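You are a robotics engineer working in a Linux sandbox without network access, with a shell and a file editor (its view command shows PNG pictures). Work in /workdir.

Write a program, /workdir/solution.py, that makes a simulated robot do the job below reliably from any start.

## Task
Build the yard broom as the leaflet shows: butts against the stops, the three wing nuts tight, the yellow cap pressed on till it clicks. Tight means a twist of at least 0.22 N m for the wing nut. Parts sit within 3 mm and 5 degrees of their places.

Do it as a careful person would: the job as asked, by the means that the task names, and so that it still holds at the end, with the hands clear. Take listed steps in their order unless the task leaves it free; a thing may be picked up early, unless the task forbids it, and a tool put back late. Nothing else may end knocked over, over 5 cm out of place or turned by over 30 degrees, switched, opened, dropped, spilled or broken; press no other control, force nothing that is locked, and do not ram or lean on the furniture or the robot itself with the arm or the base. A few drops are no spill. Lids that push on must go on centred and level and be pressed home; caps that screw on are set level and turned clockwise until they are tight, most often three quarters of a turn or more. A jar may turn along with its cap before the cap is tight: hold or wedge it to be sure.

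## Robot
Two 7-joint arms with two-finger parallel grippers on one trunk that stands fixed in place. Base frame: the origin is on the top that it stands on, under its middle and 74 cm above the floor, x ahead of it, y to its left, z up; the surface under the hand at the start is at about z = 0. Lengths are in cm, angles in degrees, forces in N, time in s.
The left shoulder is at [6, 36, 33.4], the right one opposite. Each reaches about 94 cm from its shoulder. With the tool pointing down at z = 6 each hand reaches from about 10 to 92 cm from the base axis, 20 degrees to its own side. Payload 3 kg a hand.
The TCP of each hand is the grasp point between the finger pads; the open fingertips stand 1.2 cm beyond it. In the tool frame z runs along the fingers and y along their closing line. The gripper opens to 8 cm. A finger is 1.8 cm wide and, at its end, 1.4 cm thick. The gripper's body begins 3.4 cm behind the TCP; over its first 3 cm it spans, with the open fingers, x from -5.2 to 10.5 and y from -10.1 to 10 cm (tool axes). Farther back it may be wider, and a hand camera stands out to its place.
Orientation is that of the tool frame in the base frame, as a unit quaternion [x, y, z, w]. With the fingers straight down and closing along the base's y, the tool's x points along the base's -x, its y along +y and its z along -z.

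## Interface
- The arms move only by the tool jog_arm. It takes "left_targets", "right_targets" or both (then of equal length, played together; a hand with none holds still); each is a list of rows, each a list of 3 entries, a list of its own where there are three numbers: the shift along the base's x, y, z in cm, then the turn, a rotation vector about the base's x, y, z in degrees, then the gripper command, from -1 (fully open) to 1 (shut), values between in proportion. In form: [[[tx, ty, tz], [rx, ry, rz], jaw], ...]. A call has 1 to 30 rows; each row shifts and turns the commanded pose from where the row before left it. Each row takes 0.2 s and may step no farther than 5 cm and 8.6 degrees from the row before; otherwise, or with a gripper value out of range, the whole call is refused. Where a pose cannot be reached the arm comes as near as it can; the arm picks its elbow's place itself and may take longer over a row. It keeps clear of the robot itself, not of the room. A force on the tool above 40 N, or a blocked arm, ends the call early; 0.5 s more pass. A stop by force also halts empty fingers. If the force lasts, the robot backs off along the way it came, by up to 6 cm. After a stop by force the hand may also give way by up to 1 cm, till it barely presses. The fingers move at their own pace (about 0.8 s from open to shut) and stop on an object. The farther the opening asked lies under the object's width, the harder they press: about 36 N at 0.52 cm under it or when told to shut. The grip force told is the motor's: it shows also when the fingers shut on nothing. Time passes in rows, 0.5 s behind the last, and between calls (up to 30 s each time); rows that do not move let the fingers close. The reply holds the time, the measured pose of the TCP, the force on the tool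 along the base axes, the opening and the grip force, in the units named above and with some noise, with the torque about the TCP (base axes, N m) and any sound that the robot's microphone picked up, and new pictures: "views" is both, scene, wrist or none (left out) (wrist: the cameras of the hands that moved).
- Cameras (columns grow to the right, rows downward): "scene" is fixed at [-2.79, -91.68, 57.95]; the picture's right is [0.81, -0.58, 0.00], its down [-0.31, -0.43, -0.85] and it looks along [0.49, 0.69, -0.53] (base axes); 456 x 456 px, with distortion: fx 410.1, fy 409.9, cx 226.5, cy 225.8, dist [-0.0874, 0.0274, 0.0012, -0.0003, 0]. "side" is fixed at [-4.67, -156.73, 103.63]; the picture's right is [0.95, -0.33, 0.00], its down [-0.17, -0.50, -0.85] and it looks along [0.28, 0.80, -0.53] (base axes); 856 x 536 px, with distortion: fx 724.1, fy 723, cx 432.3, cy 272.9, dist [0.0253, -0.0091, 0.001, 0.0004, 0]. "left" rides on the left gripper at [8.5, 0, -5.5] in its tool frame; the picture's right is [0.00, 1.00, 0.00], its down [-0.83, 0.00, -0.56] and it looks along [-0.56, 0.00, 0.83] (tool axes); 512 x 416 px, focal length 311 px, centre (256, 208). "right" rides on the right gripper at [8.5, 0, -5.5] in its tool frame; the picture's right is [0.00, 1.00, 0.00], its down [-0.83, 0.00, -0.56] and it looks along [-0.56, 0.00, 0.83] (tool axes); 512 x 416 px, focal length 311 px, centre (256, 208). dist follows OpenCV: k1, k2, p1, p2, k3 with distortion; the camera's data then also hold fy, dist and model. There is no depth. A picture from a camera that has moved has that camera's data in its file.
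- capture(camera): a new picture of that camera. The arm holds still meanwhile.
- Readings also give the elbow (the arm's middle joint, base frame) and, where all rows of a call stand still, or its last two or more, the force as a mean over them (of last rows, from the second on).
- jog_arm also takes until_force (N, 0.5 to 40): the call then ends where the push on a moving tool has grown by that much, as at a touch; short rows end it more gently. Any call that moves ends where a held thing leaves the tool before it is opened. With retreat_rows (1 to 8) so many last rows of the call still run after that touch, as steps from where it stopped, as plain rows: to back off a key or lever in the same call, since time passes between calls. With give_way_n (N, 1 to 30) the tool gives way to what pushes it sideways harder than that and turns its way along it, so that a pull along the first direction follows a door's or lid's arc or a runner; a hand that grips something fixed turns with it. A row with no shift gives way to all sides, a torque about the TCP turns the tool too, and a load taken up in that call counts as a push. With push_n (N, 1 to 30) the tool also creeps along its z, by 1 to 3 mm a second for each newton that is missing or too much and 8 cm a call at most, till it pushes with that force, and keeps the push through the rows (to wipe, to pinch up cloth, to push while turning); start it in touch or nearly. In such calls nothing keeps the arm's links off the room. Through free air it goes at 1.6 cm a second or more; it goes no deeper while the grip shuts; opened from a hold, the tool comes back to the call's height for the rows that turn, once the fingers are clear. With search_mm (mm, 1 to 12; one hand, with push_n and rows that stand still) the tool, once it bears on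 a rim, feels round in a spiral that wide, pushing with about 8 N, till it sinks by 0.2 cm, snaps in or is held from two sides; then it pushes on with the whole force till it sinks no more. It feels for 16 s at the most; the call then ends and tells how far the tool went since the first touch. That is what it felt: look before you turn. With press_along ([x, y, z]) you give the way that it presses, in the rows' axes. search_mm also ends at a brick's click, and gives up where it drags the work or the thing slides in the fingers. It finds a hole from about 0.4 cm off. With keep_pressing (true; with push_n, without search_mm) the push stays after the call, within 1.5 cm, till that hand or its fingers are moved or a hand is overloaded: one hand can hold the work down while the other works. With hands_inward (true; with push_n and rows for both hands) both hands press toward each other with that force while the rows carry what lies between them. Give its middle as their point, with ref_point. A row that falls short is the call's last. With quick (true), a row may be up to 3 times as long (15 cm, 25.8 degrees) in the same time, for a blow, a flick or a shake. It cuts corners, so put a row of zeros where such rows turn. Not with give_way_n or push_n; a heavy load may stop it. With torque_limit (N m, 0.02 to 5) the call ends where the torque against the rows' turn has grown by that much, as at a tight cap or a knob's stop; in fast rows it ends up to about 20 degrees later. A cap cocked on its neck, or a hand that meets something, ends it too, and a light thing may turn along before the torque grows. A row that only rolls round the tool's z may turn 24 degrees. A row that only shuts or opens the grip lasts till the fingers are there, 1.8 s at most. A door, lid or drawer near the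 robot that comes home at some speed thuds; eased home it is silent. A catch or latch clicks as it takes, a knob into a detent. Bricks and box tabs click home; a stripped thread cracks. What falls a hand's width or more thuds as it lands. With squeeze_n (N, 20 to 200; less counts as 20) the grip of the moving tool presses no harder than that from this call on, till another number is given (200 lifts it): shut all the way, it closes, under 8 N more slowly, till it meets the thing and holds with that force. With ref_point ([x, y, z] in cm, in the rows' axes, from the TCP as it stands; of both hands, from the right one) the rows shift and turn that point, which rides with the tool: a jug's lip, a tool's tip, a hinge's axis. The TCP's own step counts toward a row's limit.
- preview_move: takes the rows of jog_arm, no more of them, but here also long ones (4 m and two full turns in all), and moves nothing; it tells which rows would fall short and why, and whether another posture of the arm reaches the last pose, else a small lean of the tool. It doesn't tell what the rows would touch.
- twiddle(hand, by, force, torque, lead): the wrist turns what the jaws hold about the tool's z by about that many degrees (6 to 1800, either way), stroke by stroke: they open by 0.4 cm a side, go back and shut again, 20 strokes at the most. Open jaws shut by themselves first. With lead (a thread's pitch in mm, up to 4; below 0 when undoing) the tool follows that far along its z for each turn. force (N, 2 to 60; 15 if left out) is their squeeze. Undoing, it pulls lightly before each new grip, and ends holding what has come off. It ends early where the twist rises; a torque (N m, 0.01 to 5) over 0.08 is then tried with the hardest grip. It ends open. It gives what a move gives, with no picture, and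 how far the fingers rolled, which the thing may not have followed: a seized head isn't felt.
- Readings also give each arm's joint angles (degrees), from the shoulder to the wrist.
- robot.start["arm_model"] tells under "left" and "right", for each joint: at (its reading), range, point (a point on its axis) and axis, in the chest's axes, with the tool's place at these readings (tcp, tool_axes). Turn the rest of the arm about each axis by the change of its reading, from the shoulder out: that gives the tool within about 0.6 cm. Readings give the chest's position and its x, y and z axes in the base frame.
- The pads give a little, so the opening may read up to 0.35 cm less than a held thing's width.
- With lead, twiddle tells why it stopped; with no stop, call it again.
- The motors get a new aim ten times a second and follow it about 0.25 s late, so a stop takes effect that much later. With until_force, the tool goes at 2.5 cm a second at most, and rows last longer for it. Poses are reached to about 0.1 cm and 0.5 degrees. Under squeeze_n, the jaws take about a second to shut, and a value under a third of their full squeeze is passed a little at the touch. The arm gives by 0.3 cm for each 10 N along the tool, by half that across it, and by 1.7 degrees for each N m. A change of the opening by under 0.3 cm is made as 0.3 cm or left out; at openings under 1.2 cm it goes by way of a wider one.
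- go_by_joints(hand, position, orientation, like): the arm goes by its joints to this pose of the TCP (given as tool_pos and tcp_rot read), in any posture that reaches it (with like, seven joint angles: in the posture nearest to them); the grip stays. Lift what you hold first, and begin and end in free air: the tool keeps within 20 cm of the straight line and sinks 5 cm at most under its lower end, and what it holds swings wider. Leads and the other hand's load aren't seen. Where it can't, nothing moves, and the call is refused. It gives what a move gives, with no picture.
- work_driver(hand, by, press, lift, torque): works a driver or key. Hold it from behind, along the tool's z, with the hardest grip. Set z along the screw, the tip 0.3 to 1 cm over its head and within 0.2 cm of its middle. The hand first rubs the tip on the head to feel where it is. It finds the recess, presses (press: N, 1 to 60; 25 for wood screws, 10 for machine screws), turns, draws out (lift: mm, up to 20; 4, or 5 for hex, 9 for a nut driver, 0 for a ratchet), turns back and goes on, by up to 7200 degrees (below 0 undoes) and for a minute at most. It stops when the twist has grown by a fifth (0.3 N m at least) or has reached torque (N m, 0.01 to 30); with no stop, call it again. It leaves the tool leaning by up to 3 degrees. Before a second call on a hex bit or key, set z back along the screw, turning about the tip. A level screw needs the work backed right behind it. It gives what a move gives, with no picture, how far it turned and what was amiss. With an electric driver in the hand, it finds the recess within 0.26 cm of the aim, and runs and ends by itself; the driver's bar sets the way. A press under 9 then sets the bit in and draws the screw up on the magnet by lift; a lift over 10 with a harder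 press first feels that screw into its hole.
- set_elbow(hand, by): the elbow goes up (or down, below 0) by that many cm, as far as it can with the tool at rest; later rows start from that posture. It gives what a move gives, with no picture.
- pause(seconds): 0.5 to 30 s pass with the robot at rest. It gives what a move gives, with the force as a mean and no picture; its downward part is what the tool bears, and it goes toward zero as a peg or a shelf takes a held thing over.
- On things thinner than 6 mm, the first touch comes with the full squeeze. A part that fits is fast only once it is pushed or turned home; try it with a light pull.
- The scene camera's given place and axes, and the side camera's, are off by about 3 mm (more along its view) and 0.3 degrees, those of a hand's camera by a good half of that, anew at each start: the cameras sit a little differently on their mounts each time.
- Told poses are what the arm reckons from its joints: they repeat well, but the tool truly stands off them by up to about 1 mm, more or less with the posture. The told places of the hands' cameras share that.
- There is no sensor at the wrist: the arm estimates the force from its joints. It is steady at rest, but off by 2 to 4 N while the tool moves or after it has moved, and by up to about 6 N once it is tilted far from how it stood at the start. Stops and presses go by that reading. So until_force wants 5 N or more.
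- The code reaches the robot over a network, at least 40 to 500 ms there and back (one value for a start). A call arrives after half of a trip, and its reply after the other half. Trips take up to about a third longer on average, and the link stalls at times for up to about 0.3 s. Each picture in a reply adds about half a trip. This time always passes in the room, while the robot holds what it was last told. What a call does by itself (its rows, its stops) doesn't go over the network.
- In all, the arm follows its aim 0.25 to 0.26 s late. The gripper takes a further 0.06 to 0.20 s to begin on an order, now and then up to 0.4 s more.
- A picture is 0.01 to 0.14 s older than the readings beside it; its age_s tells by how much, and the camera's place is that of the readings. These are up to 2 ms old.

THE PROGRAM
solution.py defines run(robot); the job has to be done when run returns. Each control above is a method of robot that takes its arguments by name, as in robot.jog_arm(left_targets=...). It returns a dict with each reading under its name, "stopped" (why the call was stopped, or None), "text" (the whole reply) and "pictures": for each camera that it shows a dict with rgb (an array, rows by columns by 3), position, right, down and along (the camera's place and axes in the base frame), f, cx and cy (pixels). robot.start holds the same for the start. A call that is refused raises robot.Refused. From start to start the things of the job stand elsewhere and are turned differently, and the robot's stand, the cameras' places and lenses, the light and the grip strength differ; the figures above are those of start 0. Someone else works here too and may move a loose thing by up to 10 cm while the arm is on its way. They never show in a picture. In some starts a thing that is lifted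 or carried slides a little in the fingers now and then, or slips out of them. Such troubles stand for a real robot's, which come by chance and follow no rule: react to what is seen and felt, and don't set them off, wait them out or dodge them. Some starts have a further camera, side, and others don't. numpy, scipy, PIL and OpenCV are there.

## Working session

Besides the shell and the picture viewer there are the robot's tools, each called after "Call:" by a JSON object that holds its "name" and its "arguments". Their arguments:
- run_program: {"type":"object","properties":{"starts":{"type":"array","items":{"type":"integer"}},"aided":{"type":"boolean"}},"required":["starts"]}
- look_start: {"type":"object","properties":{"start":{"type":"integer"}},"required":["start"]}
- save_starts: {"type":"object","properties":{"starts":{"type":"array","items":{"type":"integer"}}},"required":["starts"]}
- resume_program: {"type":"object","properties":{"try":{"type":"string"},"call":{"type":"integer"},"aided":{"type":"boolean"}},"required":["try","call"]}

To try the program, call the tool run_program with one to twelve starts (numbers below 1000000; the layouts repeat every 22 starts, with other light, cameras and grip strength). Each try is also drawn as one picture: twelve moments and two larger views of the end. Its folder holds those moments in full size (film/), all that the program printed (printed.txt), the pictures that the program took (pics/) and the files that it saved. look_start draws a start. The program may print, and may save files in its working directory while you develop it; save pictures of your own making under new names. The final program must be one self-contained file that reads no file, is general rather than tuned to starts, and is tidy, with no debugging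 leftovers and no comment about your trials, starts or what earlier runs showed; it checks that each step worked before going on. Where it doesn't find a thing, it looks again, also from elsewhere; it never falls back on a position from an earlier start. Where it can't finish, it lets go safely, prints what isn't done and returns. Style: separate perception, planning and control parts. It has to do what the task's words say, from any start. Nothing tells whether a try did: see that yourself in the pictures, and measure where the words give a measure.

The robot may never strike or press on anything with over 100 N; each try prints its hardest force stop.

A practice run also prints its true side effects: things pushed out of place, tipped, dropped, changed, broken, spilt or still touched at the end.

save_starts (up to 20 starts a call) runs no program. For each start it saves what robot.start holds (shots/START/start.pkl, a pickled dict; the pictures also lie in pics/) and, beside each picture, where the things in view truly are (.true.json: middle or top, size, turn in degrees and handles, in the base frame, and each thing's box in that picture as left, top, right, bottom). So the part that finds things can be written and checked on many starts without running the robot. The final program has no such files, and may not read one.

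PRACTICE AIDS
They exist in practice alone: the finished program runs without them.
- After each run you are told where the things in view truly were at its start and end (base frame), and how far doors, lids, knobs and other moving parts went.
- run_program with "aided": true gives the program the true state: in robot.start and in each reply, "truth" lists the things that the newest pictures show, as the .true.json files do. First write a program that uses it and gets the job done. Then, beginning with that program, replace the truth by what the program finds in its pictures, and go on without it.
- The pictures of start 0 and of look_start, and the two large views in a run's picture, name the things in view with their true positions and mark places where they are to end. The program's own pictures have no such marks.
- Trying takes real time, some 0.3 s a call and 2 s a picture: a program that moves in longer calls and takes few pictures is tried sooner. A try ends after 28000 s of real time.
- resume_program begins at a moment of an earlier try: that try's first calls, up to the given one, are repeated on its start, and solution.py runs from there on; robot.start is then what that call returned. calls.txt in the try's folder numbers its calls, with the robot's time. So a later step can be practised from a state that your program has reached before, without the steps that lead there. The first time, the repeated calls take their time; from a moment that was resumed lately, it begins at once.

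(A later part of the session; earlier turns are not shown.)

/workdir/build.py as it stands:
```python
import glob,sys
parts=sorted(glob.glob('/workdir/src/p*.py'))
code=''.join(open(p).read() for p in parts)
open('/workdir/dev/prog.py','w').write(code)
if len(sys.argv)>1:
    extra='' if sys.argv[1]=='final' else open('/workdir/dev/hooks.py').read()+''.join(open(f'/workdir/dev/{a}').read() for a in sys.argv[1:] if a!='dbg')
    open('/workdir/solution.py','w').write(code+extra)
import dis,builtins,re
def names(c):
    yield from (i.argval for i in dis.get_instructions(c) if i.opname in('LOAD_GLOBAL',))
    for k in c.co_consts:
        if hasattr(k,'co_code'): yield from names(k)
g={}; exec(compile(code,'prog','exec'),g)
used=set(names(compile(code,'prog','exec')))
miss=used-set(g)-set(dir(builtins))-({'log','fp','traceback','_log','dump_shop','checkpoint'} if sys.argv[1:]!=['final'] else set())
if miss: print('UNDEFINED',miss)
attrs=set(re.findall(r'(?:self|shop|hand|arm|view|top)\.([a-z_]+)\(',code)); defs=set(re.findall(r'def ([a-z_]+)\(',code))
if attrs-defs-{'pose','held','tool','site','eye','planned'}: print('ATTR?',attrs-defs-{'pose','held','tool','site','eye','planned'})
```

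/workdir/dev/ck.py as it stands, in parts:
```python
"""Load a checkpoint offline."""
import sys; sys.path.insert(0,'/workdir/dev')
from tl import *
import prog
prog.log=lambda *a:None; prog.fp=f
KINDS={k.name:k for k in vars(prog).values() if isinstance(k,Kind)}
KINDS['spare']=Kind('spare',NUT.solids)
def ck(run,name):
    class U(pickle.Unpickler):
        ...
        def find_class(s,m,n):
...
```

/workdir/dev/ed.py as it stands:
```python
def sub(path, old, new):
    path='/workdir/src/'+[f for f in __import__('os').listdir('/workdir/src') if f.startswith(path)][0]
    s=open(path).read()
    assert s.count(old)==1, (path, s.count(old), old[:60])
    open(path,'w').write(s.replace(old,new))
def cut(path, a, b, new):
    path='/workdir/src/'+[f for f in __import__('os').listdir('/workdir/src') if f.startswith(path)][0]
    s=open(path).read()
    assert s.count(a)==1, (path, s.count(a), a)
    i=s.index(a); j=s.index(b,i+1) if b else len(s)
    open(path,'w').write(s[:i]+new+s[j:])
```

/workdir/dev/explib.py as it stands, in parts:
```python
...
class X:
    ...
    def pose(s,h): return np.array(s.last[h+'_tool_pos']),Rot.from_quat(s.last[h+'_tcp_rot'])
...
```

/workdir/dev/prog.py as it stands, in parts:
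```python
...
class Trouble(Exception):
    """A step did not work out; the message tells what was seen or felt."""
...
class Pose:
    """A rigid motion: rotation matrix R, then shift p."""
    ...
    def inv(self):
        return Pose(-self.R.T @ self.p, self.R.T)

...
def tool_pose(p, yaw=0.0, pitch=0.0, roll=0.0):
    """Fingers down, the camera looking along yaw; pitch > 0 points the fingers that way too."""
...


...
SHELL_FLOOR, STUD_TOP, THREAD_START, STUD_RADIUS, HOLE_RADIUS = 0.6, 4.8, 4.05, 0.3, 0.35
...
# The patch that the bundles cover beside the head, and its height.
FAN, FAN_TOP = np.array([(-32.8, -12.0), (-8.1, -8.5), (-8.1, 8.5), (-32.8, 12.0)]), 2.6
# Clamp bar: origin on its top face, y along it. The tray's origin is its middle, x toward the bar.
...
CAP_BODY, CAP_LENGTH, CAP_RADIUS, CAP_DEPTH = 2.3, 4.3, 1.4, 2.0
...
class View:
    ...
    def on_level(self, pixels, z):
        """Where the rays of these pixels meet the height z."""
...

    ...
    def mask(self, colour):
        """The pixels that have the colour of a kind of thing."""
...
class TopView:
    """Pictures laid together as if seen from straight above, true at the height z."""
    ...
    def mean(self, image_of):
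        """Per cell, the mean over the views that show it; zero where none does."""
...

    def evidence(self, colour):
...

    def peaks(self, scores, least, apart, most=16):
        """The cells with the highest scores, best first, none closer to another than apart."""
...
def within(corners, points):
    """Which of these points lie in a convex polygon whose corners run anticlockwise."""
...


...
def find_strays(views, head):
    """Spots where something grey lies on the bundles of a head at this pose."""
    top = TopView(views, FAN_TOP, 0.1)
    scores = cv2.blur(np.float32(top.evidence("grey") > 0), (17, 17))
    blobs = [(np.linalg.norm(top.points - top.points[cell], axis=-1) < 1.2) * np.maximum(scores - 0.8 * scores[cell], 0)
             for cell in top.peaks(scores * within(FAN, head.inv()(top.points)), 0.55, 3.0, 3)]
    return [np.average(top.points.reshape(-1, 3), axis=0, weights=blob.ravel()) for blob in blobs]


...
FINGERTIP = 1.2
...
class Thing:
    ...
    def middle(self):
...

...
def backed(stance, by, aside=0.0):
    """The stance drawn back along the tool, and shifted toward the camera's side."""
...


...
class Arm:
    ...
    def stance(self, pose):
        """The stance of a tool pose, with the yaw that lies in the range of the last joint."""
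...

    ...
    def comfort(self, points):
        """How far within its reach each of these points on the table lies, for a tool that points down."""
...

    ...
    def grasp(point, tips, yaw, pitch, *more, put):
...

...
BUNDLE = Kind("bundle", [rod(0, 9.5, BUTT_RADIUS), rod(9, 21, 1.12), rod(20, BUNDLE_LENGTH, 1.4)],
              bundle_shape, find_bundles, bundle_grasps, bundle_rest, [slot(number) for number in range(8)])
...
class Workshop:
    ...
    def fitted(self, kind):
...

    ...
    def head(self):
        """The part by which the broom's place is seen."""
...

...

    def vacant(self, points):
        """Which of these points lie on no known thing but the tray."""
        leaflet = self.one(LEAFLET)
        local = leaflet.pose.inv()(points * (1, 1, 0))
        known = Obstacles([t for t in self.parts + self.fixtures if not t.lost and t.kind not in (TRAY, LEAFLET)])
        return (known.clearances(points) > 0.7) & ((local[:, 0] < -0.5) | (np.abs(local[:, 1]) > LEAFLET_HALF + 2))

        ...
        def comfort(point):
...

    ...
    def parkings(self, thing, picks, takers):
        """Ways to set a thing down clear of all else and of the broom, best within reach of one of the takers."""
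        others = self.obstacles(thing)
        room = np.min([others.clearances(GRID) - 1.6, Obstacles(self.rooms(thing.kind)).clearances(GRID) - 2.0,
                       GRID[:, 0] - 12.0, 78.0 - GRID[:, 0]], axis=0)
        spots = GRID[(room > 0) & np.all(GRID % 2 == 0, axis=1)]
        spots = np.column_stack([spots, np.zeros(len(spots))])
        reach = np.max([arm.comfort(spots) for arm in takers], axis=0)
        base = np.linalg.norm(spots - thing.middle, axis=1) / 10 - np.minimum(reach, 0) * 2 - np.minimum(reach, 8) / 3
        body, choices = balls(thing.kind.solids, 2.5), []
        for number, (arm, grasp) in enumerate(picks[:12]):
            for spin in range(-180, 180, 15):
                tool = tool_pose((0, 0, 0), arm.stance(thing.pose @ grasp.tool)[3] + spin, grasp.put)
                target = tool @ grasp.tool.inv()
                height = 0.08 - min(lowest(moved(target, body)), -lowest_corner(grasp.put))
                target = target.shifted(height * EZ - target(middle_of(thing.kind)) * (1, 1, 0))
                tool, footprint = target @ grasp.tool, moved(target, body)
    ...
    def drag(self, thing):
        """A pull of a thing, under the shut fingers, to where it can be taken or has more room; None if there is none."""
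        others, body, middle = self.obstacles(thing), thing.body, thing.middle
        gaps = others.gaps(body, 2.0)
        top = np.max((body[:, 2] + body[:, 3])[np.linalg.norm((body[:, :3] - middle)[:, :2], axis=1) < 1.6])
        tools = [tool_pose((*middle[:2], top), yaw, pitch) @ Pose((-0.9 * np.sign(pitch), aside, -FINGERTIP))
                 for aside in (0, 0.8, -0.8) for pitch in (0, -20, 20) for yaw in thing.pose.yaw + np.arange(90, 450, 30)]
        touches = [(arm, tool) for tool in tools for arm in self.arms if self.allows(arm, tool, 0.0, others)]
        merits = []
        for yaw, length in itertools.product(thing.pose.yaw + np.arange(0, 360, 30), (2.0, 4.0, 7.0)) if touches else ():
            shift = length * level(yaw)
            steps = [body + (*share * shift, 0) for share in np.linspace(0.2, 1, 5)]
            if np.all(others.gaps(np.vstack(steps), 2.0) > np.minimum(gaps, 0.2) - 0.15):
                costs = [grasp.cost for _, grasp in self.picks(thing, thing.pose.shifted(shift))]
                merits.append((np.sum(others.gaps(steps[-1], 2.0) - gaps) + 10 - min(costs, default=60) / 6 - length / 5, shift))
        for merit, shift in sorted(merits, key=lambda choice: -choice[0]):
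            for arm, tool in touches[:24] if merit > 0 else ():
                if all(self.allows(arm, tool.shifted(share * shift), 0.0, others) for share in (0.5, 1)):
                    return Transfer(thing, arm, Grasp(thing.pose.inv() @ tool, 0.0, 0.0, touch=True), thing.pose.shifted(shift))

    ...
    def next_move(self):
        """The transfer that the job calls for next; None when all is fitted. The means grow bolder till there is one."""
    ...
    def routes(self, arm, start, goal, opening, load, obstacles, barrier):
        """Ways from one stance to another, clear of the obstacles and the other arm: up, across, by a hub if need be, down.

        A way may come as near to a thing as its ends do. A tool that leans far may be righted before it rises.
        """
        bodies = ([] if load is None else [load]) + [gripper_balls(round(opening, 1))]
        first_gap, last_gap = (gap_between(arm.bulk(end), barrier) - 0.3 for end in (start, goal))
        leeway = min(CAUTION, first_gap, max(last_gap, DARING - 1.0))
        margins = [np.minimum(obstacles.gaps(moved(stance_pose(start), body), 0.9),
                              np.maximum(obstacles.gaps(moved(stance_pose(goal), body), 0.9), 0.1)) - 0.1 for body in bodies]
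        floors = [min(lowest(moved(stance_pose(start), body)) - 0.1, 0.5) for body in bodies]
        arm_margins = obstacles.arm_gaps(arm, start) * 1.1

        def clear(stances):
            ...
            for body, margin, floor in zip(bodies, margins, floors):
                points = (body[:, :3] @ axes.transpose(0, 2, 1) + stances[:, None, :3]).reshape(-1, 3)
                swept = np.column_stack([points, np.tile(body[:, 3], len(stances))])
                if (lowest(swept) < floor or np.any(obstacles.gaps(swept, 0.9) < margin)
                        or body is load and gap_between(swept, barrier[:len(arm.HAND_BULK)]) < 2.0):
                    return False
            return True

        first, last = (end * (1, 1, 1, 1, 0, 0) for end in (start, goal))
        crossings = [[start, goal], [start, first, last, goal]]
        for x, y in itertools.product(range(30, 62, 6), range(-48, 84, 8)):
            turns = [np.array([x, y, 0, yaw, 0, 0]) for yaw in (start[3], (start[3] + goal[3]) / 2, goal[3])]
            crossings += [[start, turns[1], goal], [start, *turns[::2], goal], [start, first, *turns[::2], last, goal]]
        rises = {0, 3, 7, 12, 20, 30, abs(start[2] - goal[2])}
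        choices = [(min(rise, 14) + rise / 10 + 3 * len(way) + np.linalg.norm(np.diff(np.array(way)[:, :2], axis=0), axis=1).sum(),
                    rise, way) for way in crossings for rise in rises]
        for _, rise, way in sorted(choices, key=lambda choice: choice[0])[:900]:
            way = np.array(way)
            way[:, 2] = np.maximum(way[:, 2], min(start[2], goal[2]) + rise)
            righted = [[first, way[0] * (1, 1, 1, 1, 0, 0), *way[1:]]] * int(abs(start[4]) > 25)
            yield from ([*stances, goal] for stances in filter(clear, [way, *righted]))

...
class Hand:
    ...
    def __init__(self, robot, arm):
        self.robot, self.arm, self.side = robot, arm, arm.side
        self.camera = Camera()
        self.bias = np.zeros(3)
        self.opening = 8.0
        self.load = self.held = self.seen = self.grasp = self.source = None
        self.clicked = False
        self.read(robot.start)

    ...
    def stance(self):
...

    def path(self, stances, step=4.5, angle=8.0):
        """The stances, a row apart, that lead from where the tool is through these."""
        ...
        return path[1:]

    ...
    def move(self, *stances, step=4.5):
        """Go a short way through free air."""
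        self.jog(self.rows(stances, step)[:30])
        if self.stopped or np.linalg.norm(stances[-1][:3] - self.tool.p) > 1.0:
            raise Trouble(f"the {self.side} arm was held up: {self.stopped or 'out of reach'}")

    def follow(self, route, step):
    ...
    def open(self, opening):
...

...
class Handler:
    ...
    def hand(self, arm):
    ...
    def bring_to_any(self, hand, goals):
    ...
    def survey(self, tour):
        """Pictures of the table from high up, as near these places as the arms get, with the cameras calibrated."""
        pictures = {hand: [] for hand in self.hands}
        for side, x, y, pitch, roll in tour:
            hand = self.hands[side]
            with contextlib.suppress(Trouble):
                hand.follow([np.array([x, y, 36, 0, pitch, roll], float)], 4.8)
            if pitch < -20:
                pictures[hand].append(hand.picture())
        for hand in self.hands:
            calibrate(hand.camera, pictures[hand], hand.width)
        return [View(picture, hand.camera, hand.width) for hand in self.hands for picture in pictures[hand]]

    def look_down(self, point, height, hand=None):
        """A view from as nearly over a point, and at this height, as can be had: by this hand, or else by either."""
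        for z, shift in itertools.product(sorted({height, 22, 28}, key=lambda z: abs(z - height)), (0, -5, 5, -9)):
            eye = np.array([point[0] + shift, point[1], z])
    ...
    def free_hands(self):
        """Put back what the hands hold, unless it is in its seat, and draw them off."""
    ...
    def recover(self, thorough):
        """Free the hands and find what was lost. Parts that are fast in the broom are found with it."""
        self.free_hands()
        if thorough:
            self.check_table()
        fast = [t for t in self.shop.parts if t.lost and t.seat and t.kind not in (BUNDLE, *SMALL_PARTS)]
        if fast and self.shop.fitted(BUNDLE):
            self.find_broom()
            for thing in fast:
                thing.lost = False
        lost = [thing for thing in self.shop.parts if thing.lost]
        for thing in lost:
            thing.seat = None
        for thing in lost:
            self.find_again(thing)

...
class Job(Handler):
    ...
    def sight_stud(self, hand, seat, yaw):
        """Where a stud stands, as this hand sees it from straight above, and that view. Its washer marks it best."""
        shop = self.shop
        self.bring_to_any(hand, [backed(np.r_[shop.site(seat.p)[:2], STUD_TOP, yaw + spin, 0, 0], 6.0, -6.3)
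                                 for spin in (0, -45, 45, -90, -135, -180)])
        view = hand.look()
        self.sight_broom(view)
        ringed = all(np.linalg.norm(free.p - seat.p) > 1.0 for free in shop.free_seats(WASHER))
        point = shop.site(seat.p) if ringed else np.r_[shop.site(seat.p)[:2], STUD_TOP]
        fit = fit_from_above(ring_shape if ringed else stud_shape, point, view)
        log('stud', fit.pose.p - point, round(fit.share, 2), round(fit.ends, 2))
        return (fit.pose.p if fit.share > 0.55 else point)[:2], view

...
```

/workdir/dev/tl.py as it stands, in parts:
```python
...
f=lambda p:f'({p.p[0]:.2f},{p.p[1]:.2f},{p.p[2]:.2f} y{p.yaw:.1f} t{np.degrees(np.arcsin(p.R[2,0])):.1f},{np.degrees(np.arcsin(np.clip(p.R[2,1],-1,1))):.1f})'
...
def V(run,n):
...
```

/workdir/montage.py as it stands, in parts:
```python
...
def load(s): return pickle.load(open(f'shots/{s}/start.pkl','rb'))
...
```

```bash
cd /workdir && grep -n "def on_level" -A6 src/p20*.py && grep -n "FAN\b" src/*.py && grep -n "^class Trouble" -A8 src/p00*.py && cat > tmp/ed2.py <<'E'
import sys; sys.path.insert(0,'/workdir/dev')
from ed import *
sub('p10','FAN, FAN_TOP = np.array([(-32.8, -12.0), (-8.1, -8.5), (-8.1, 8.5), (-32.8, 12.0)]), 2.6','FAN, FAN_TOP = np.array([(-22.0, -11.5), (-7.4, -9.4), (-7.4, 9.4), (-22.0, 11.5)]), 2.6')
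sub('p30','''    top = TopView(views, FAN_TOP, 0.1)
    scores = cv2.blur(np.float32(top.evidence("grey") > 0), (17, 17))
''','''    def grey_on_fan(view):
        rows, columns = np.indices(view.clear.shape)
        return view.mask("grey") * within(FAN, head.inv()(view.on_level(np.dstack([columns, rows]), 1.5)))

    top = TopView(views, FAN_TOP, 0.1)
    scores = cv2.blur(top.mean(grey_on_fan), (17, 17))
''')
sub('p30','top.peaks(scores * within(FAN, head.inv()(top.points)), 0.55, 3.0, 3)]','top.peaks(scores, 0.42, 3.0, 3)]')
# keep small loads off the fan
sub('p40','''    def vacant(self, points):''','''    def over_fan(self, points):
        """Which of these points are over the bundles of the broom, or nearly. What falls between those is past reach."""
        local = self.site.inv()(points)
        return (np.abs(local[..., 0] + 21) < 16.5) & (np.abs(local[..., 1]) < 17)

    def vacant(self, points):''')
sub('p40','''        first, last = (end * (1, 1, 1, 1, 0, 0) for end in (start, goal))
''','''        def cost(way):
            spots = np.array(way)[:, :3]
            weights = 1 + 6 * self.over_fan(np.linspace(spots[:-1], spots[1:], 12)).mean(0) if small else 1
            return 3 * len(way) + np.sum(weights * np.linalg.norm(np.diff(spots[:, :2], axis=0), axis=1))

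        small = load is not None and np.ptp(load[:, :3], axis=0).max() < CAP_LENGTH and self.fitted(BUNDLE)
        first, last = (end * (1, 1, 1, 1, 0, 0) for end in (start, goal))
''')
sub('p40','''        choices = [(min(rise, 14) + rise / 10 + 3 * len(way) + np.linalg.norm(np.diff(np.array(way)[:, :2], axis=0), axis=1).sum(),
                    rise, way) for way in crossings for rise in rises]
''','''        choices = [(min(rise, 14) + rise / 10 + length, rise, way)
                   for way, length in zip(crossings, map(cost, crossings)) for rise in rises]
''')
sub('p40','''        A way may come as near to a thing as its ends do. A tool that leans far may be righted before it rises.
''','''        A way may come as near to a thing as its ends do. A tool that leans far may be righted before it rises.
        A small load goes round the bundles rather than over them.
''')
sub('p70','''        self.bring_to_any(hand, [backed(np.r_[shop.site(seat.p)[:2], STUD_TOP, yaw + spin, 0, 0], 6.0, -6.3)
                                 for spin in (0, -45, 45, -90, -135, -180)])
''','''        stances = [backed(np.r_[shop.site(seat.p)[:2], STUD_TOP, yaw + spin, 0, 0], 6.0, -6.3)
                   for spin in (0, -45, 45, -90, -135, -180)]
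        self.bring_to_any(hand, sorted(stances, key=lambda stance: bool(hand.load and shop.over_fan(stance[:3]))))
''')
# drag by an edge
sub('p40','''        tools = [tool_pose((*middle[:2], top), yaw, pitch) @ Pose((-0.9 * np.sign(pitch), aside, -FINGERTIP))
                 for aside in (0, 0.8, -0.8) for pitch in (0, -20, 20) for yaw in thing.pose.yaw + np.arange(90, 450, 30)]
''','''        tools = [tool_pose((*middle[:2], top), yaw, pitch) @ Pose((ahead, aside, -FINGERTIP))
                 for ahead, pitch in ((0, 0), (0.9, -20), (-0.9, 20), (0.85, 0), (-0.85, 0)) for aside in (0, 0.8, -0.8)
                 for yaw in thing.pose.yaw + np.arange(90, 450, 15)]
''')
sub('p40','''        reach = np.max([arm.comfort(spots) for arm in takers], axis=0)
''','''        reach = np.minimum(np.max([arm.comfort(spots) for arm in takers], axis=0), np.linalg.norm(spots, axis=1) - 20)
''')
# balked poses
sub('p50','''        self.load = self.held = self.seen = self.grasp = self.source = None
''','''        self.load = self.held = self.seen = self.grasp = self.source = self.missed = None
''')
sub('p50','''> 1.0:
            raise Trouble(f"the {self.side} arm was held up: {self.stopped or 'out of reach'}")''','''> 1.0:
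            self.missed = None if self.stopped else stances[-1]
            raise Trouble(f"the {self.side} arm was held up: {self.stopped or 'out of reach'}")''')
sub('p60','''        self.free_hands()
        if thorough:
''','''        for hand in self.hands:
            if hand.missed is not None:
                self.shop.refused += [(hand.arm, hand.missed + (0, 0, 0, yaw, 0, 0)) for yaw in range(-60, 61, 20)]
            hand.missed = None
        self.free_hands()
        if thorough:
''')
E
python3 tmp/ed2.py; python3 build.py drop.py; cat > tmp/stray2.py <<'E'
import sys,re,os; sys.path.insert(0,'/workdir/dev')
from ck import *
cases=[('047_start72',[786,790,794,798,857,836]),('047_start96',[586,589,592,617]),('047_start78',[723,736]),('047_start79',[548,551]),('047_start88',[745,749]),('047_start75',[505]),('047_start68',[559]),('047_start92',[448]),('047_start77',[773,777])]
for run,ns in cases:
    cks=[l.split()[0] for l in open(f'runs/{run}/ck.txt')]
    site=ck(run,'p17' if 'p17' in cks else cks[-1]).shop.site
    for n in ns:
        t=time.time(); print(run,n,[site.inv()(p)[:2].round(1).tolist() for p in find_strays([V(run,n)],site)],round(time.time()-t,2))
shop=ck('047_start76','fail').shop
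for h in shop.parts: h.lost=False
t=time.time(); w=shop.next_move(); print(w.thing.kind.name,w.arm.side,w.grasp.opening,w.arm.stance(w.thing.pose@w.grasp.tool),f(w.target),time.time()-t)
E
python3 tmp/stray2.py
```

```text
56:    def on_level(self, pixels, z):
57-        """Where the rays of these pixels meet the height z."""
58-        flat = (np.asarray(pixels, float) - self.centre) / self.focal
59-        rays = np.concatenate([flat, np.ones_like(flat[..., :1])], -1) @ self.eye.R.T
60-        return self.eye.p + rays * (z - self.eye.p[2]) / np.minimum(rays[..., 2:], -1e-3)
61-
62-    def sample(self, image, pixels, mode=cv2.INTER_LINEAR):
src/p10_shapes.py:17:FAN, FAN_TOP = np.array([(-32.8, -12.0), (-8.1, -8.5), (-8.1, 8.5), (-32.8, 12.0)]), 2.6
src/p30_find.py:304:             for cell in top.peaks(scores * within(FAN, head.inv()(top.points)), 0.55, 3.0, 3)]
20:class Trouble(Exception):
21-    """A step did not work out; the message tells what was seen or felt."""
22-
23-
24-class NoWay(Trouble):
25-    """A hand cannot get to where it was sent, and has not set out."""
26-
27-
28-def unit(v):
047_start72 786 [[-9.2, 9.1]] 0.15
047_start72 790 [[-9.3, 9.1]] 0.09
047_start72 794 [[-9.5, 9.0]] 0.1
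047_start72 798 [[-9.2, 9.0]] 0.1
047_start72 857 [] 0.08
047_start72 836 [[-8.9, 9.0]] 0.27
047_start96 586 [[-9.0, -5.1]] 0.12
047_start96 589 [] 0.08
047_start96 592 [] 0.08
047_start96 617 [[-9.1, -5.2]] 0.17
047_start78 723 [[-13.1, 2.9], [-19.9, 2.8], [-17.2, 2.7]] 0.18
047_start78 736 [[-12.9, 2.8], [-16.0, 2.8], [-14.5, 0.1]] 0.14
047_start79 548 [[-9.1, 1.7]] 0.12
047_start79 551 [[-8.6, 1.7]] 0.09
047_start88 745 [[-8.6, 7.4]] 0.11
047_start88 749 [[-8.5, 7.4]] 0.08
047_start75 505 [[-14.3, 2.5]] 0.11
047_start68 559 [] 0.09
047_start92 448 [[-13.4, -8.2]] 0.13
047_start77 773 [] 0.09
047_start77 777 [] 0.08
washer left 0.0 [ 28.018  -1.456   1.4   -45.     -0.      0.   ] (26.62,1.41,0.20 y0.0 t0.0,0.0) 4.37128210067749
```

```bash
cd /workdir && cat > tmp/ed3.py <<'E'
import sys; sys.path.insert(0,'/workdir/dev')
from ed import *
sub('p30','''    scores = cv2.blur(top.mean(grey_on_fan), (17, 17))
''','''    scores = cv2.blur(top.mean(grey_on_fan), (17, 17))
    scores -= 0.7 * np.max([ndimage.shift(scores, cells * head.R[1::-1, 0], order=0) for cells in (-27, 27)], axis=0)
''')
sub('p30','"""Spots where something grey lies on the bundles of a head at this pose."""','"""Spots where something grey lies on the bundles of a head at this pose. A grey strip is the table between two."""')
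E
python3 tmp/ed3.py; python3 build.py drop.py; python3 tmp/stray2.py; sed -n 1026,1028p runs/047_start77/log.txt | cut -c1-200;  sed -n 1108,1121p runs/047_start77/log.txt | cut -c1-200; sed -n 864,880p runs/047_start79/log.txt | cut -c1-200; sed -n 556,569p runs/047_start79/log.txt | cut -c1-200
```

```text
047_start72 786 [[-9.2, 9.1]] 0.17
047_start72 790 [[-9.3, 9.1]] 0.1
047_start72 794 [[-9.5, 9.0]] 0.11
047_start72 798 [[-9.2, 9.0]] 0.12
047_start72 857 [] 0.08
047_start72 836 [[-8.9, 9.0]] 0.28
047_start96 586 [[-9.0, -5.1]] 0.13
047_start96 589 [] 0.08
047_start96 592 [] 0.08
047_start96 617 [[-9.1, -5.2]] 0.2
047_start78 723 [[-12.8, 3.6]] 0.14
047_start78 736 [[-12.7, 3.1]] 0.11
047_start79 548 [[-9.1, 1.7]] 0.13
047_start79 551 [[-8.6, 1.7]] 0.1
047_start88 745 [[-8.7, 7.5]] 0.12
047_start88 749 [[-8.6, 7.4]] 0.09
047_start75 505 [[-14.3, 2.5]] 0.12
047_start68 559 [] 0.09
047_start92 448 [[-13.4, -8.2]] 0.15
047_start77 773 [] 0.1
047_start77 777 [] 0.08
washer left 0.0 [ 28.018  -1.456   1.4   -45.     -0.      0.   ] (26.62,1.41,0.20 y0.0 t0.0,0.0) 4.6353960037231445
found wing nut (38.59,5.86,0.00 y92.6 t0.0,0.0)
NEXT wing nut left aside [61.08 10.36  1.28 -4.4  -0.    0.  ] [62.4  19.97  1.28 -4.4  -0.    0.  ] (61.10,20.07,0.70 y85.6 t-0.0,90.0)
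  #779 1292.5 L3 [42.81  1.68  8.8 ] [-72.4 -16.3  -0.1] F[-0.8  1.3  2.2] Mz0.14 w4.58 e2   
== checkpoint p19 at call 852
cpu 165 wall 40
NEXT wing nut left aside [44.79 -5.14  2.07 22.04 -0.    0.  ] [ 53.87 -13.69   1.28  22.04  -0.     0.  ] (53.55,-14.78,0.70 y150.0 t-0.0,90.0)
  #854 1416.6 L3 [57.19 20.17  7.43] [ -3.7 -36.2   0.3] F[0.4 2.9 0.3] Mz0.04 w4.12 e-6   
  #855 1418.7 L3 [50.97  7.54  8.35] [  8.9 -18.1  -0.1] F[1.1 2.2 1.2] Mz0.17 w4.12 e-5   
  #856 1420.1 L3 [44.77 -5.24  9.08] [22.3  0.2 -0.3] F[0.9 1.  1.9] Mz-0.09 w4.12 e-6   
  #857 1422.5 go_by_joints L0 [44.74 -5.23  9.04] [22.   0.  -0.4] F[0.2 2.6 1.4] Mz0.08 w4.12 e-0 {'hand': 'left', 'position': [44.77, -5.24, 9.08], 'orientation': [-0.193, 0.981, -0.002, 0.002], 'li
  #858 1423.5 L1 [44.74 -5.25  9.13] [22.1  0.1  0.3] F[0.  2.2 1.6] Mz0.14 w4.12 e-0   
  #859 1424.5 L1 [44.73 -5.27  9.1 ] [22.   0.1  0.3] F[-0.3  2.4  0.6] Mz0.09 w4.12 e-0 {'views': 'wrist'}  
refit wing nut (44.47,-6.23,1.49 y150.0 t-0.0,90.0) -> (45.04,-5.63,0.70 y147.4 t-0.0,90.0) 0.58 0.71
  #860 1430.1 L2 [45.28 -4.68  4.3 ] [19.8  0.1 -0.2] F[0.9 2.1 2. ] Mz0.1 w4.12 e-0   
  #861 1432.3 L9 [45.27 -4.69  2.04] [19.8  0.1 -0.2] F[0.2 0.1 2.5] Mz0.01 w4.12 e-0 {'until_force': 8.0} stopped in row 7 (left hand): the force on the tool changed by as much as was asked; the comm
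  #862 1434.0 L6 [45.27 -4.68  2.03] [19.8  0.1 -0.1] F[0.6 0.5 3.6] Mz-0.09 w4.15 e-0 {'until_force': 8.0} stopped in row 5 (left hand): the force on the tool changed by as much as was asked; the com
TROUBLE the fingers met something over the wing nut
found wing nut (19.98,6.47,0.00 y95.8 t0.0,0.0)
NEXT wing nut right IN [19.98  6.47  1.35 95.79 -0.    0.  ] [30.74 12.4   4.85 93.94 -0.    0.  ] (30.74,12.40,3.50 y93.9 t0.0,0.0)
SKIPPED NUT
== checkpoint p19 at call 574
cpu 178 wall 32
NEXT wing nut left aside [  56.94   16.13    1.28 -140.26   -0.      0.  ] [  60.36    7.89    1.28 -155.26   -0.      0.  ] (60.14,8.89,0.70 y-9.3 t-0.0,90.0)
  #576 946.2 R26 [ 26.47 -60.49  41.93] [-49.9  -0.3   0.4] F[ 1.8  1.6 -0.8] Mz-0.06 w8.0 e-25   {'stops so far': '1, the hardest at 40 N'}
  #577 948.2 go_by_joints R0 [ 26.49 -60.53  41.96] [-50.1  -0.3   0.4] F[ 0.9  1.1 -0.2] Mz0.09 w8.0 e-8 {'hand': 'right', 'position': [26.47, -60.49, 41.93], 'orientation': [0.422, 0.907, 0.004, -0.
  #578 949.0 R1 [ 26.6  -60.5   41.95] [-50.1   0.2  -0.2] F[0.2 1.5 0.1] Mz0.08 w8.0 e-8   {'stops so far': '1, the hardest at 40 N'}
  #580 955.3 L26 [56.9  16.25  8.23] [-140.2    0.3    0. ] F[-1.6 -0.1  4. ] Mz-0.01 w4.0 e4   {'stops so far': '1, the hardest at 40 N'}
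  #581 956.1 L1 [56.9  16.28  8.26] [-140.1    0.3    0. ] F[-1.5 -0.1  3.9] Mz-0.02 w4.0 e4 {'views': 'wrist'}  {'stops so far': '1, the hardest at 40 N'}
refit wing nut (56.47,17.04,0.70 y5.7 t-0.0,90.0) -> (56.45,17.04,0.70 y6.5 t-0.0,90.0) 0.83 0.84
  #582 959.2 L2 [57.1  16.2   4.29] [-139.6   -0.4    0. ] F[-1.6  1.9  2.6] Mz0.04 w4.0 e4   {'stops so far': '1, the hardest at 40 N'}
  #583 961.6 L9 [57.1  16.18  1.31] [-139.6   -0.4    0. ] F[-1.3  1.6  3.7] Mz0.06 w4.0 e5 {'until_force': 8.0}  {'stops so far': '1, the hardest at 40 N'}
  #584 962.8 L1 [57.1  16.18  1.32] [-139.6   -0.4    0. ] F[-1.5  1.6  4.1] Mz0.05 w1.61 e5   {'stops so far': '1, the hardest at 40 N'}
width 1.61 expected 2.7774361303166835
TROUBLE the fingers missed the wing nut
== checkpoint p13 at call 355
cpu 147 wall 23
NEXT cover left IN [ 46.75  62.1    1.96 -22.34  -0.     0.  ] [38.35 12.96  4.75  3.64 -0.    0.  ] (40.99,17.05,2.80 y93.6 t0.0,0.0)
  #357 575.0 L14 [38.47 12.99 10.82] [ 3.6 -0.1  0.2] F[-0.7 -0.4  3.2] Mz-0.3 w7.97 e0   {'stops so far': '1, the hardest at 40 N'}
  #358 575.8 L1 [38.45 13.02 10.77] [ 3.6 -0.1  0.2] F[-0.6 -0.5  3.6] Mz-0.29 w7.97 e-0 {'views': 'wrist'}  {'stops so far': '1, the hardest at 40 N'}
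refit shell (40.99,17.05,0.00 y93.6 t0.0,0.0) -> (41.01,17.06,-0.01 y93.7 t0.0,0.0) 0.68 0.7
  #360 579.9 L13 [44.99 63.01  8.98] [-22.5  -0.4  -0.1] F[-0.6 -0.3  3. ] Mz-0.06 w3.78 e-4   {'stops so far': '1, the hardest at 40 N'}
  #361 581.5 go_by_joints L0 [44.99 63.    8.92] [-22.4  -0.5   0.1] F[-1.8  2.   4.1] Mz-0.17 w3.78 e0 {'hand': 'left', 'position': [44.99, 63.01, 8.98], 'orientation': [0.195, 0.981, 0.0, -0.004], '
  #362 582.2 L1 [44.99 63.    8.92] [-22.4  -0.5   0.1] F[-1.7  1.8  4.1] Mz-0.15 w3.78 e-0 {'views': 'wrist'}  {'stops so far': '1, the hardest at 40 N'}
refit cover (50.92,64.62,0.01 y67.7 t0.0,0.0) -> (50.82,64.64,-0.00 y67.7 t0.0,0.0) 1.0 1.0
  #363 583.3 L2 [46.89 62.25  5.01] [-22.4  -0.1  -0.2] F[-1.1 -2.1  3.9] Mz-0.25 w3.78 e0   {'stops so far': '1, the hardest at 40 N'}
  #364 584.9 L9 [46.83 62.23  3.41] [-22.4  -0.1  -0.1] F[-0.2  0.2  5.3] Mz-0.24 w3.78 e0 {'until_force': 8.0} stopped in row 5 (left hand): the force on the tool changed by as much as was asked; the
  #365 586.4 L10 [46.85 62.24  3.39] [-22.4  -0.1   0.3] F[-1.3 -0.6  4.5] Mz-0.21 w3.78 e0 {'until_force': 8.0} stopped in row 4 (left hand): the force on the tool changed by as much as was asked; th
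TROUBLE the fingers met something over the cover
```

```bash
cd /workdir && ls && wc -l src/*.py && cat dev/full.py && cat build.py && cat dev/hooks.py
```

```text
build.py
dev
montage.py
pics
runs
shots
solution.py
src
src_043
src_044
start0
t1.py
tmp
truths.py
    95 src/p00_head.py
   215 src/p10_shapes.py
   240 src/p20_view.py
   433 src/p30_find.py
  1052 src/p40_plan.py
   160 src/p50_control.py
   352 src/p60_handle.py
   528 src/p70_job.py
  3075 total
_run = run
MOST_TROUBLES = 6
def run(robot):
    job, t0 = Job(Spy(robot)), time.time()
    guarded(job, until=lambda: time.time() - t0 > 60 * 150)
    try: job.stand_down()
    except Exception: traceback.print_exc(file=_log); print('STAND DOWN FAILED')
    if job.undone(): print(job.undone())
    log('END', job.undone(), 'cpu', round(time.process_time()), 'wall min', round((time.time() - t0) / 60))
import glob,sys
parts=sorted(glob.glob('/workdir/src/p*.py'))
code=''.join(open(p).read() for p in parts)
open('/workdir/dev/prog.py','w').write(code)
if len(sys.argv)>1:
    extra='' if sys.argv[1]=='final' else open('/workdir/dev/hooks.py').read()+''.join(open(f'/workdir/dev/{a}').read() for a in sys.argv[1:] if a!='dbg')
    open('/workdir/solution.py','w').write(code+extra)
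import dis,builtins,re
def names(c):
    yield from (i.argval for i in dis.get_instructions(c) if i.opname in('LOAD_GLOBAL',))
    for k in c.co_consts:
        if hasattr(k,'co_code'): yield from names(k)
g={}; exec(compile(code,'prog','exec'),g)
used=set(names(compile(code,'prog','exec')))
miss=used-set(g)-set(dir(builtins))-({'log','fp','traceback','_log','dump_shop','checkpoint'} if sys.argv[1:]!=['final'] else set())
if miss: print('UNDEFINED',miss)
attrs=set(re.findall(r'(?:self|shop|hand|arm|view|top)\.([a-z_]+)\(',code)); defs=set(re.findall(r'def ([a-z_]+)\(',code))
if attrs-defs-{'pose','held','tool','site','eye','planned'}: print('ATTR?',attrs-defs-{'pose','held','tool','site','eye','planned'})


# ---------------- dev hooks (not in the final program) ----------------
import sys, pickle, time, os, traceback
np.set_printoptions(precision=2, suppress=True, linewidth=220)
_log = open('log.txt', 'w', buffering=1)
_out, _t0 = sys.stdout, time.time()
def log(*a): print(*a, file=_log)
def fp(p): return f'({p.p[0]:.2f},{p.p[1]:.2f},{p.p[2]:.2f} y{p.yaw:.1f} t{np.degrees(np.arcsin(np.clip(p.R[2,0],-1,1))):.1f},{np.degrees(np.arcsin(np.clip(p.R[2,1],-1,1))):.1f})'
def swivel(r, h):
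    sh = np.array([6, 36 if h == 'left' else -36, 33.4]); z = Rotation.from_quat(r[h + '_tcp_rot']).as_matrix()[:, 2]
    hub = np.array(r[h + '_tool_pos']) - 20.7 * z - sh
    return float(np.cross(EZ, unit(hub * (1, 1, 0))) @ (np.array(r[h + '_elbow']) - sh))
class Spy:
    def __init__(s, robot, n0=0): s.r = robot; s.n = n0; s.start = robot.start; s.Refused = robot.Refused
    def __getattr__(s, name):
        f = getattr(s.r, name)
        def call(**kw):
            r = f(**kw); s.n += 1; s.last = r
            hs = [h for h in ('left', 'right') if h + '_targets' in kw or kw.get('hand') == h]
            opts = {k: v for k, v in kw.items() if not k.endswith('_targets')}
            if name == 'preview_move':
                short = [r.get(h + ' hand would fall short') for h in hs]
                if any(short): log(f'  #{s.n} preview', hs, str(short)[:160])
                return r
            t = ''
            for h in hs:
                q = Rotation.from_matrix(Rotation.from_quat(r[h + '_tcp_rot']).as_matrix() * (-1, 1, -1)).as_euler('ZYX', degrees=True) * (1, -1, 1)
                t += f" {h[0].upper()}{len(kw.get(h + '_targets', []))} {np.array(r[h + '_tool_pos'])} {np.round(q, 1)} F{np.array(r[h + '_wrist_force'])} Mz{r[h + '_moment'][2]} w{r[h + '_width']} e{swivel(r, h):.0f}"
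            extra = {k: v for k, v in r.items() if not k.startswith(('left', 'right', 'chest')) and k not in ('text', 'clock', 'pictures', 'stopped', 'truth')}
            log(f"  #{s.n} {r['clock']:.1f}{'' if name == 'jog_arm' else ' ' + name}{t}", opts or '', r['stopped'] or '', extra or '')
            return r
        return call
_views = []
_look = Hand.look
def _spy_look(self):
    v = _look(self); v.n = self.robot.n
    P = dict(self.reply['pictures'][self.side]); P['rgb'] = np.asarray(P['rgb'], np.uint8)
    P.update(hand=self.side, width=self.width, offset=(self.camera.offset.p, self.camera.offset.R), gains=self.camera.gains, truth=self.reply.get('truth'))
    if SAVE_VIEWS: pickle.dump(P, open(f'v{v.n:04d}.pkl', 'wb'))
    return v
SAVE_VIEWS = True
Hand.look = _spy_look
KINDS = {k.name: k for k in list(globals().values()) if isinstance(k, Kind)}
class _P(pickle.Pickler):
    def persistent_id(s, o):
        if isinstance(o, Kind): return ('kind', o.name)
        if isinstance(o, Spy): return ('robot',)
        if isinstance(o, type) and o.__name__ in globals() and globals()[o.__name__] is o and o.__module__ == Pose.__module__: return ('class', o.__name__)
def save_state(job, name):
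    rep = {h: h.reply for h in job.hands}
    for h in job.hands: h.reply = None
    _P(open(f'ck_{name}.pkl', 'wb')).dump(job)
    for h in job.hands: h.reply = rep[h]
    log(f'== checkpoint {name} at call {job.hands[0].robot.n}')
    open('ck.txt', 'a').write(f'{name} {job.hands[0].robot.n}\n')
def load_state(robot, run, name):
    n = [int(l.split()[1]) for l in open(f'/workdir/runs/{run}/ck.txt') if l.split()[0] == name][-1]
    spy = Spy(robot, n)
    class U(pickle.Unpickler):
        def persistent_load(s, pid): return KINDS[pid[1]] if pid[0] == 'kind' else spy if pid[0] == 'robot' else globals()[pid[1]]
    job = U(open(f'/workdir/runs/{run}/ck_{name}.pkl', 'rb')).load()
    for h in job.hands: h.read(robot.start)
    return job
_survey = Handler.survey
def _spy_survey(self, tour):
    pics = []; _pic = Hand.picture
    def pic(h):
        P = _pic(h); Q = dict(P); Q['rgb'] = np.asarray(Q['rgb'], np.uint8); Q.update(hand=h.side, width=h.width); pics.append(Q); return P
    Hand.picture = pic
    try: return _survey(self, tour)
    finally:
        Hand.picture = _pic
        k0 = len([f for f in os.listdir('.') if f.startswith('sv')])
        for k, Q in enumerate(pics): pickle.dump(Q, open(f'sv{k0 + k}.pkl', 'wb'))
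Handler.survey = _spy_survey
def dump_shop(w, name='shop.pkl'):
    pickle.dump(([(t.kind.name, t.pose.p, t.pose.R) for t in w.parts], [(t.kind.name, t.pose.p, t.pose.R) for t in w.fixtures]), open(name, 'wb'))
def checkpoint(job):
    save_state(job, f'p{job.progress():g}'); log('cpu', round(time.process_time()), 'wall', round((time.time() - _t0) / 60))
def guarded(job, **kw):
    try: job.work(**kw); print('done' if not job.undone() else 'paused')
    except Exception:
        traceback.print_exc(file=_log); print('FAILED', traceback.format_exc()[-250:]); save_state(job, 'fail')
```

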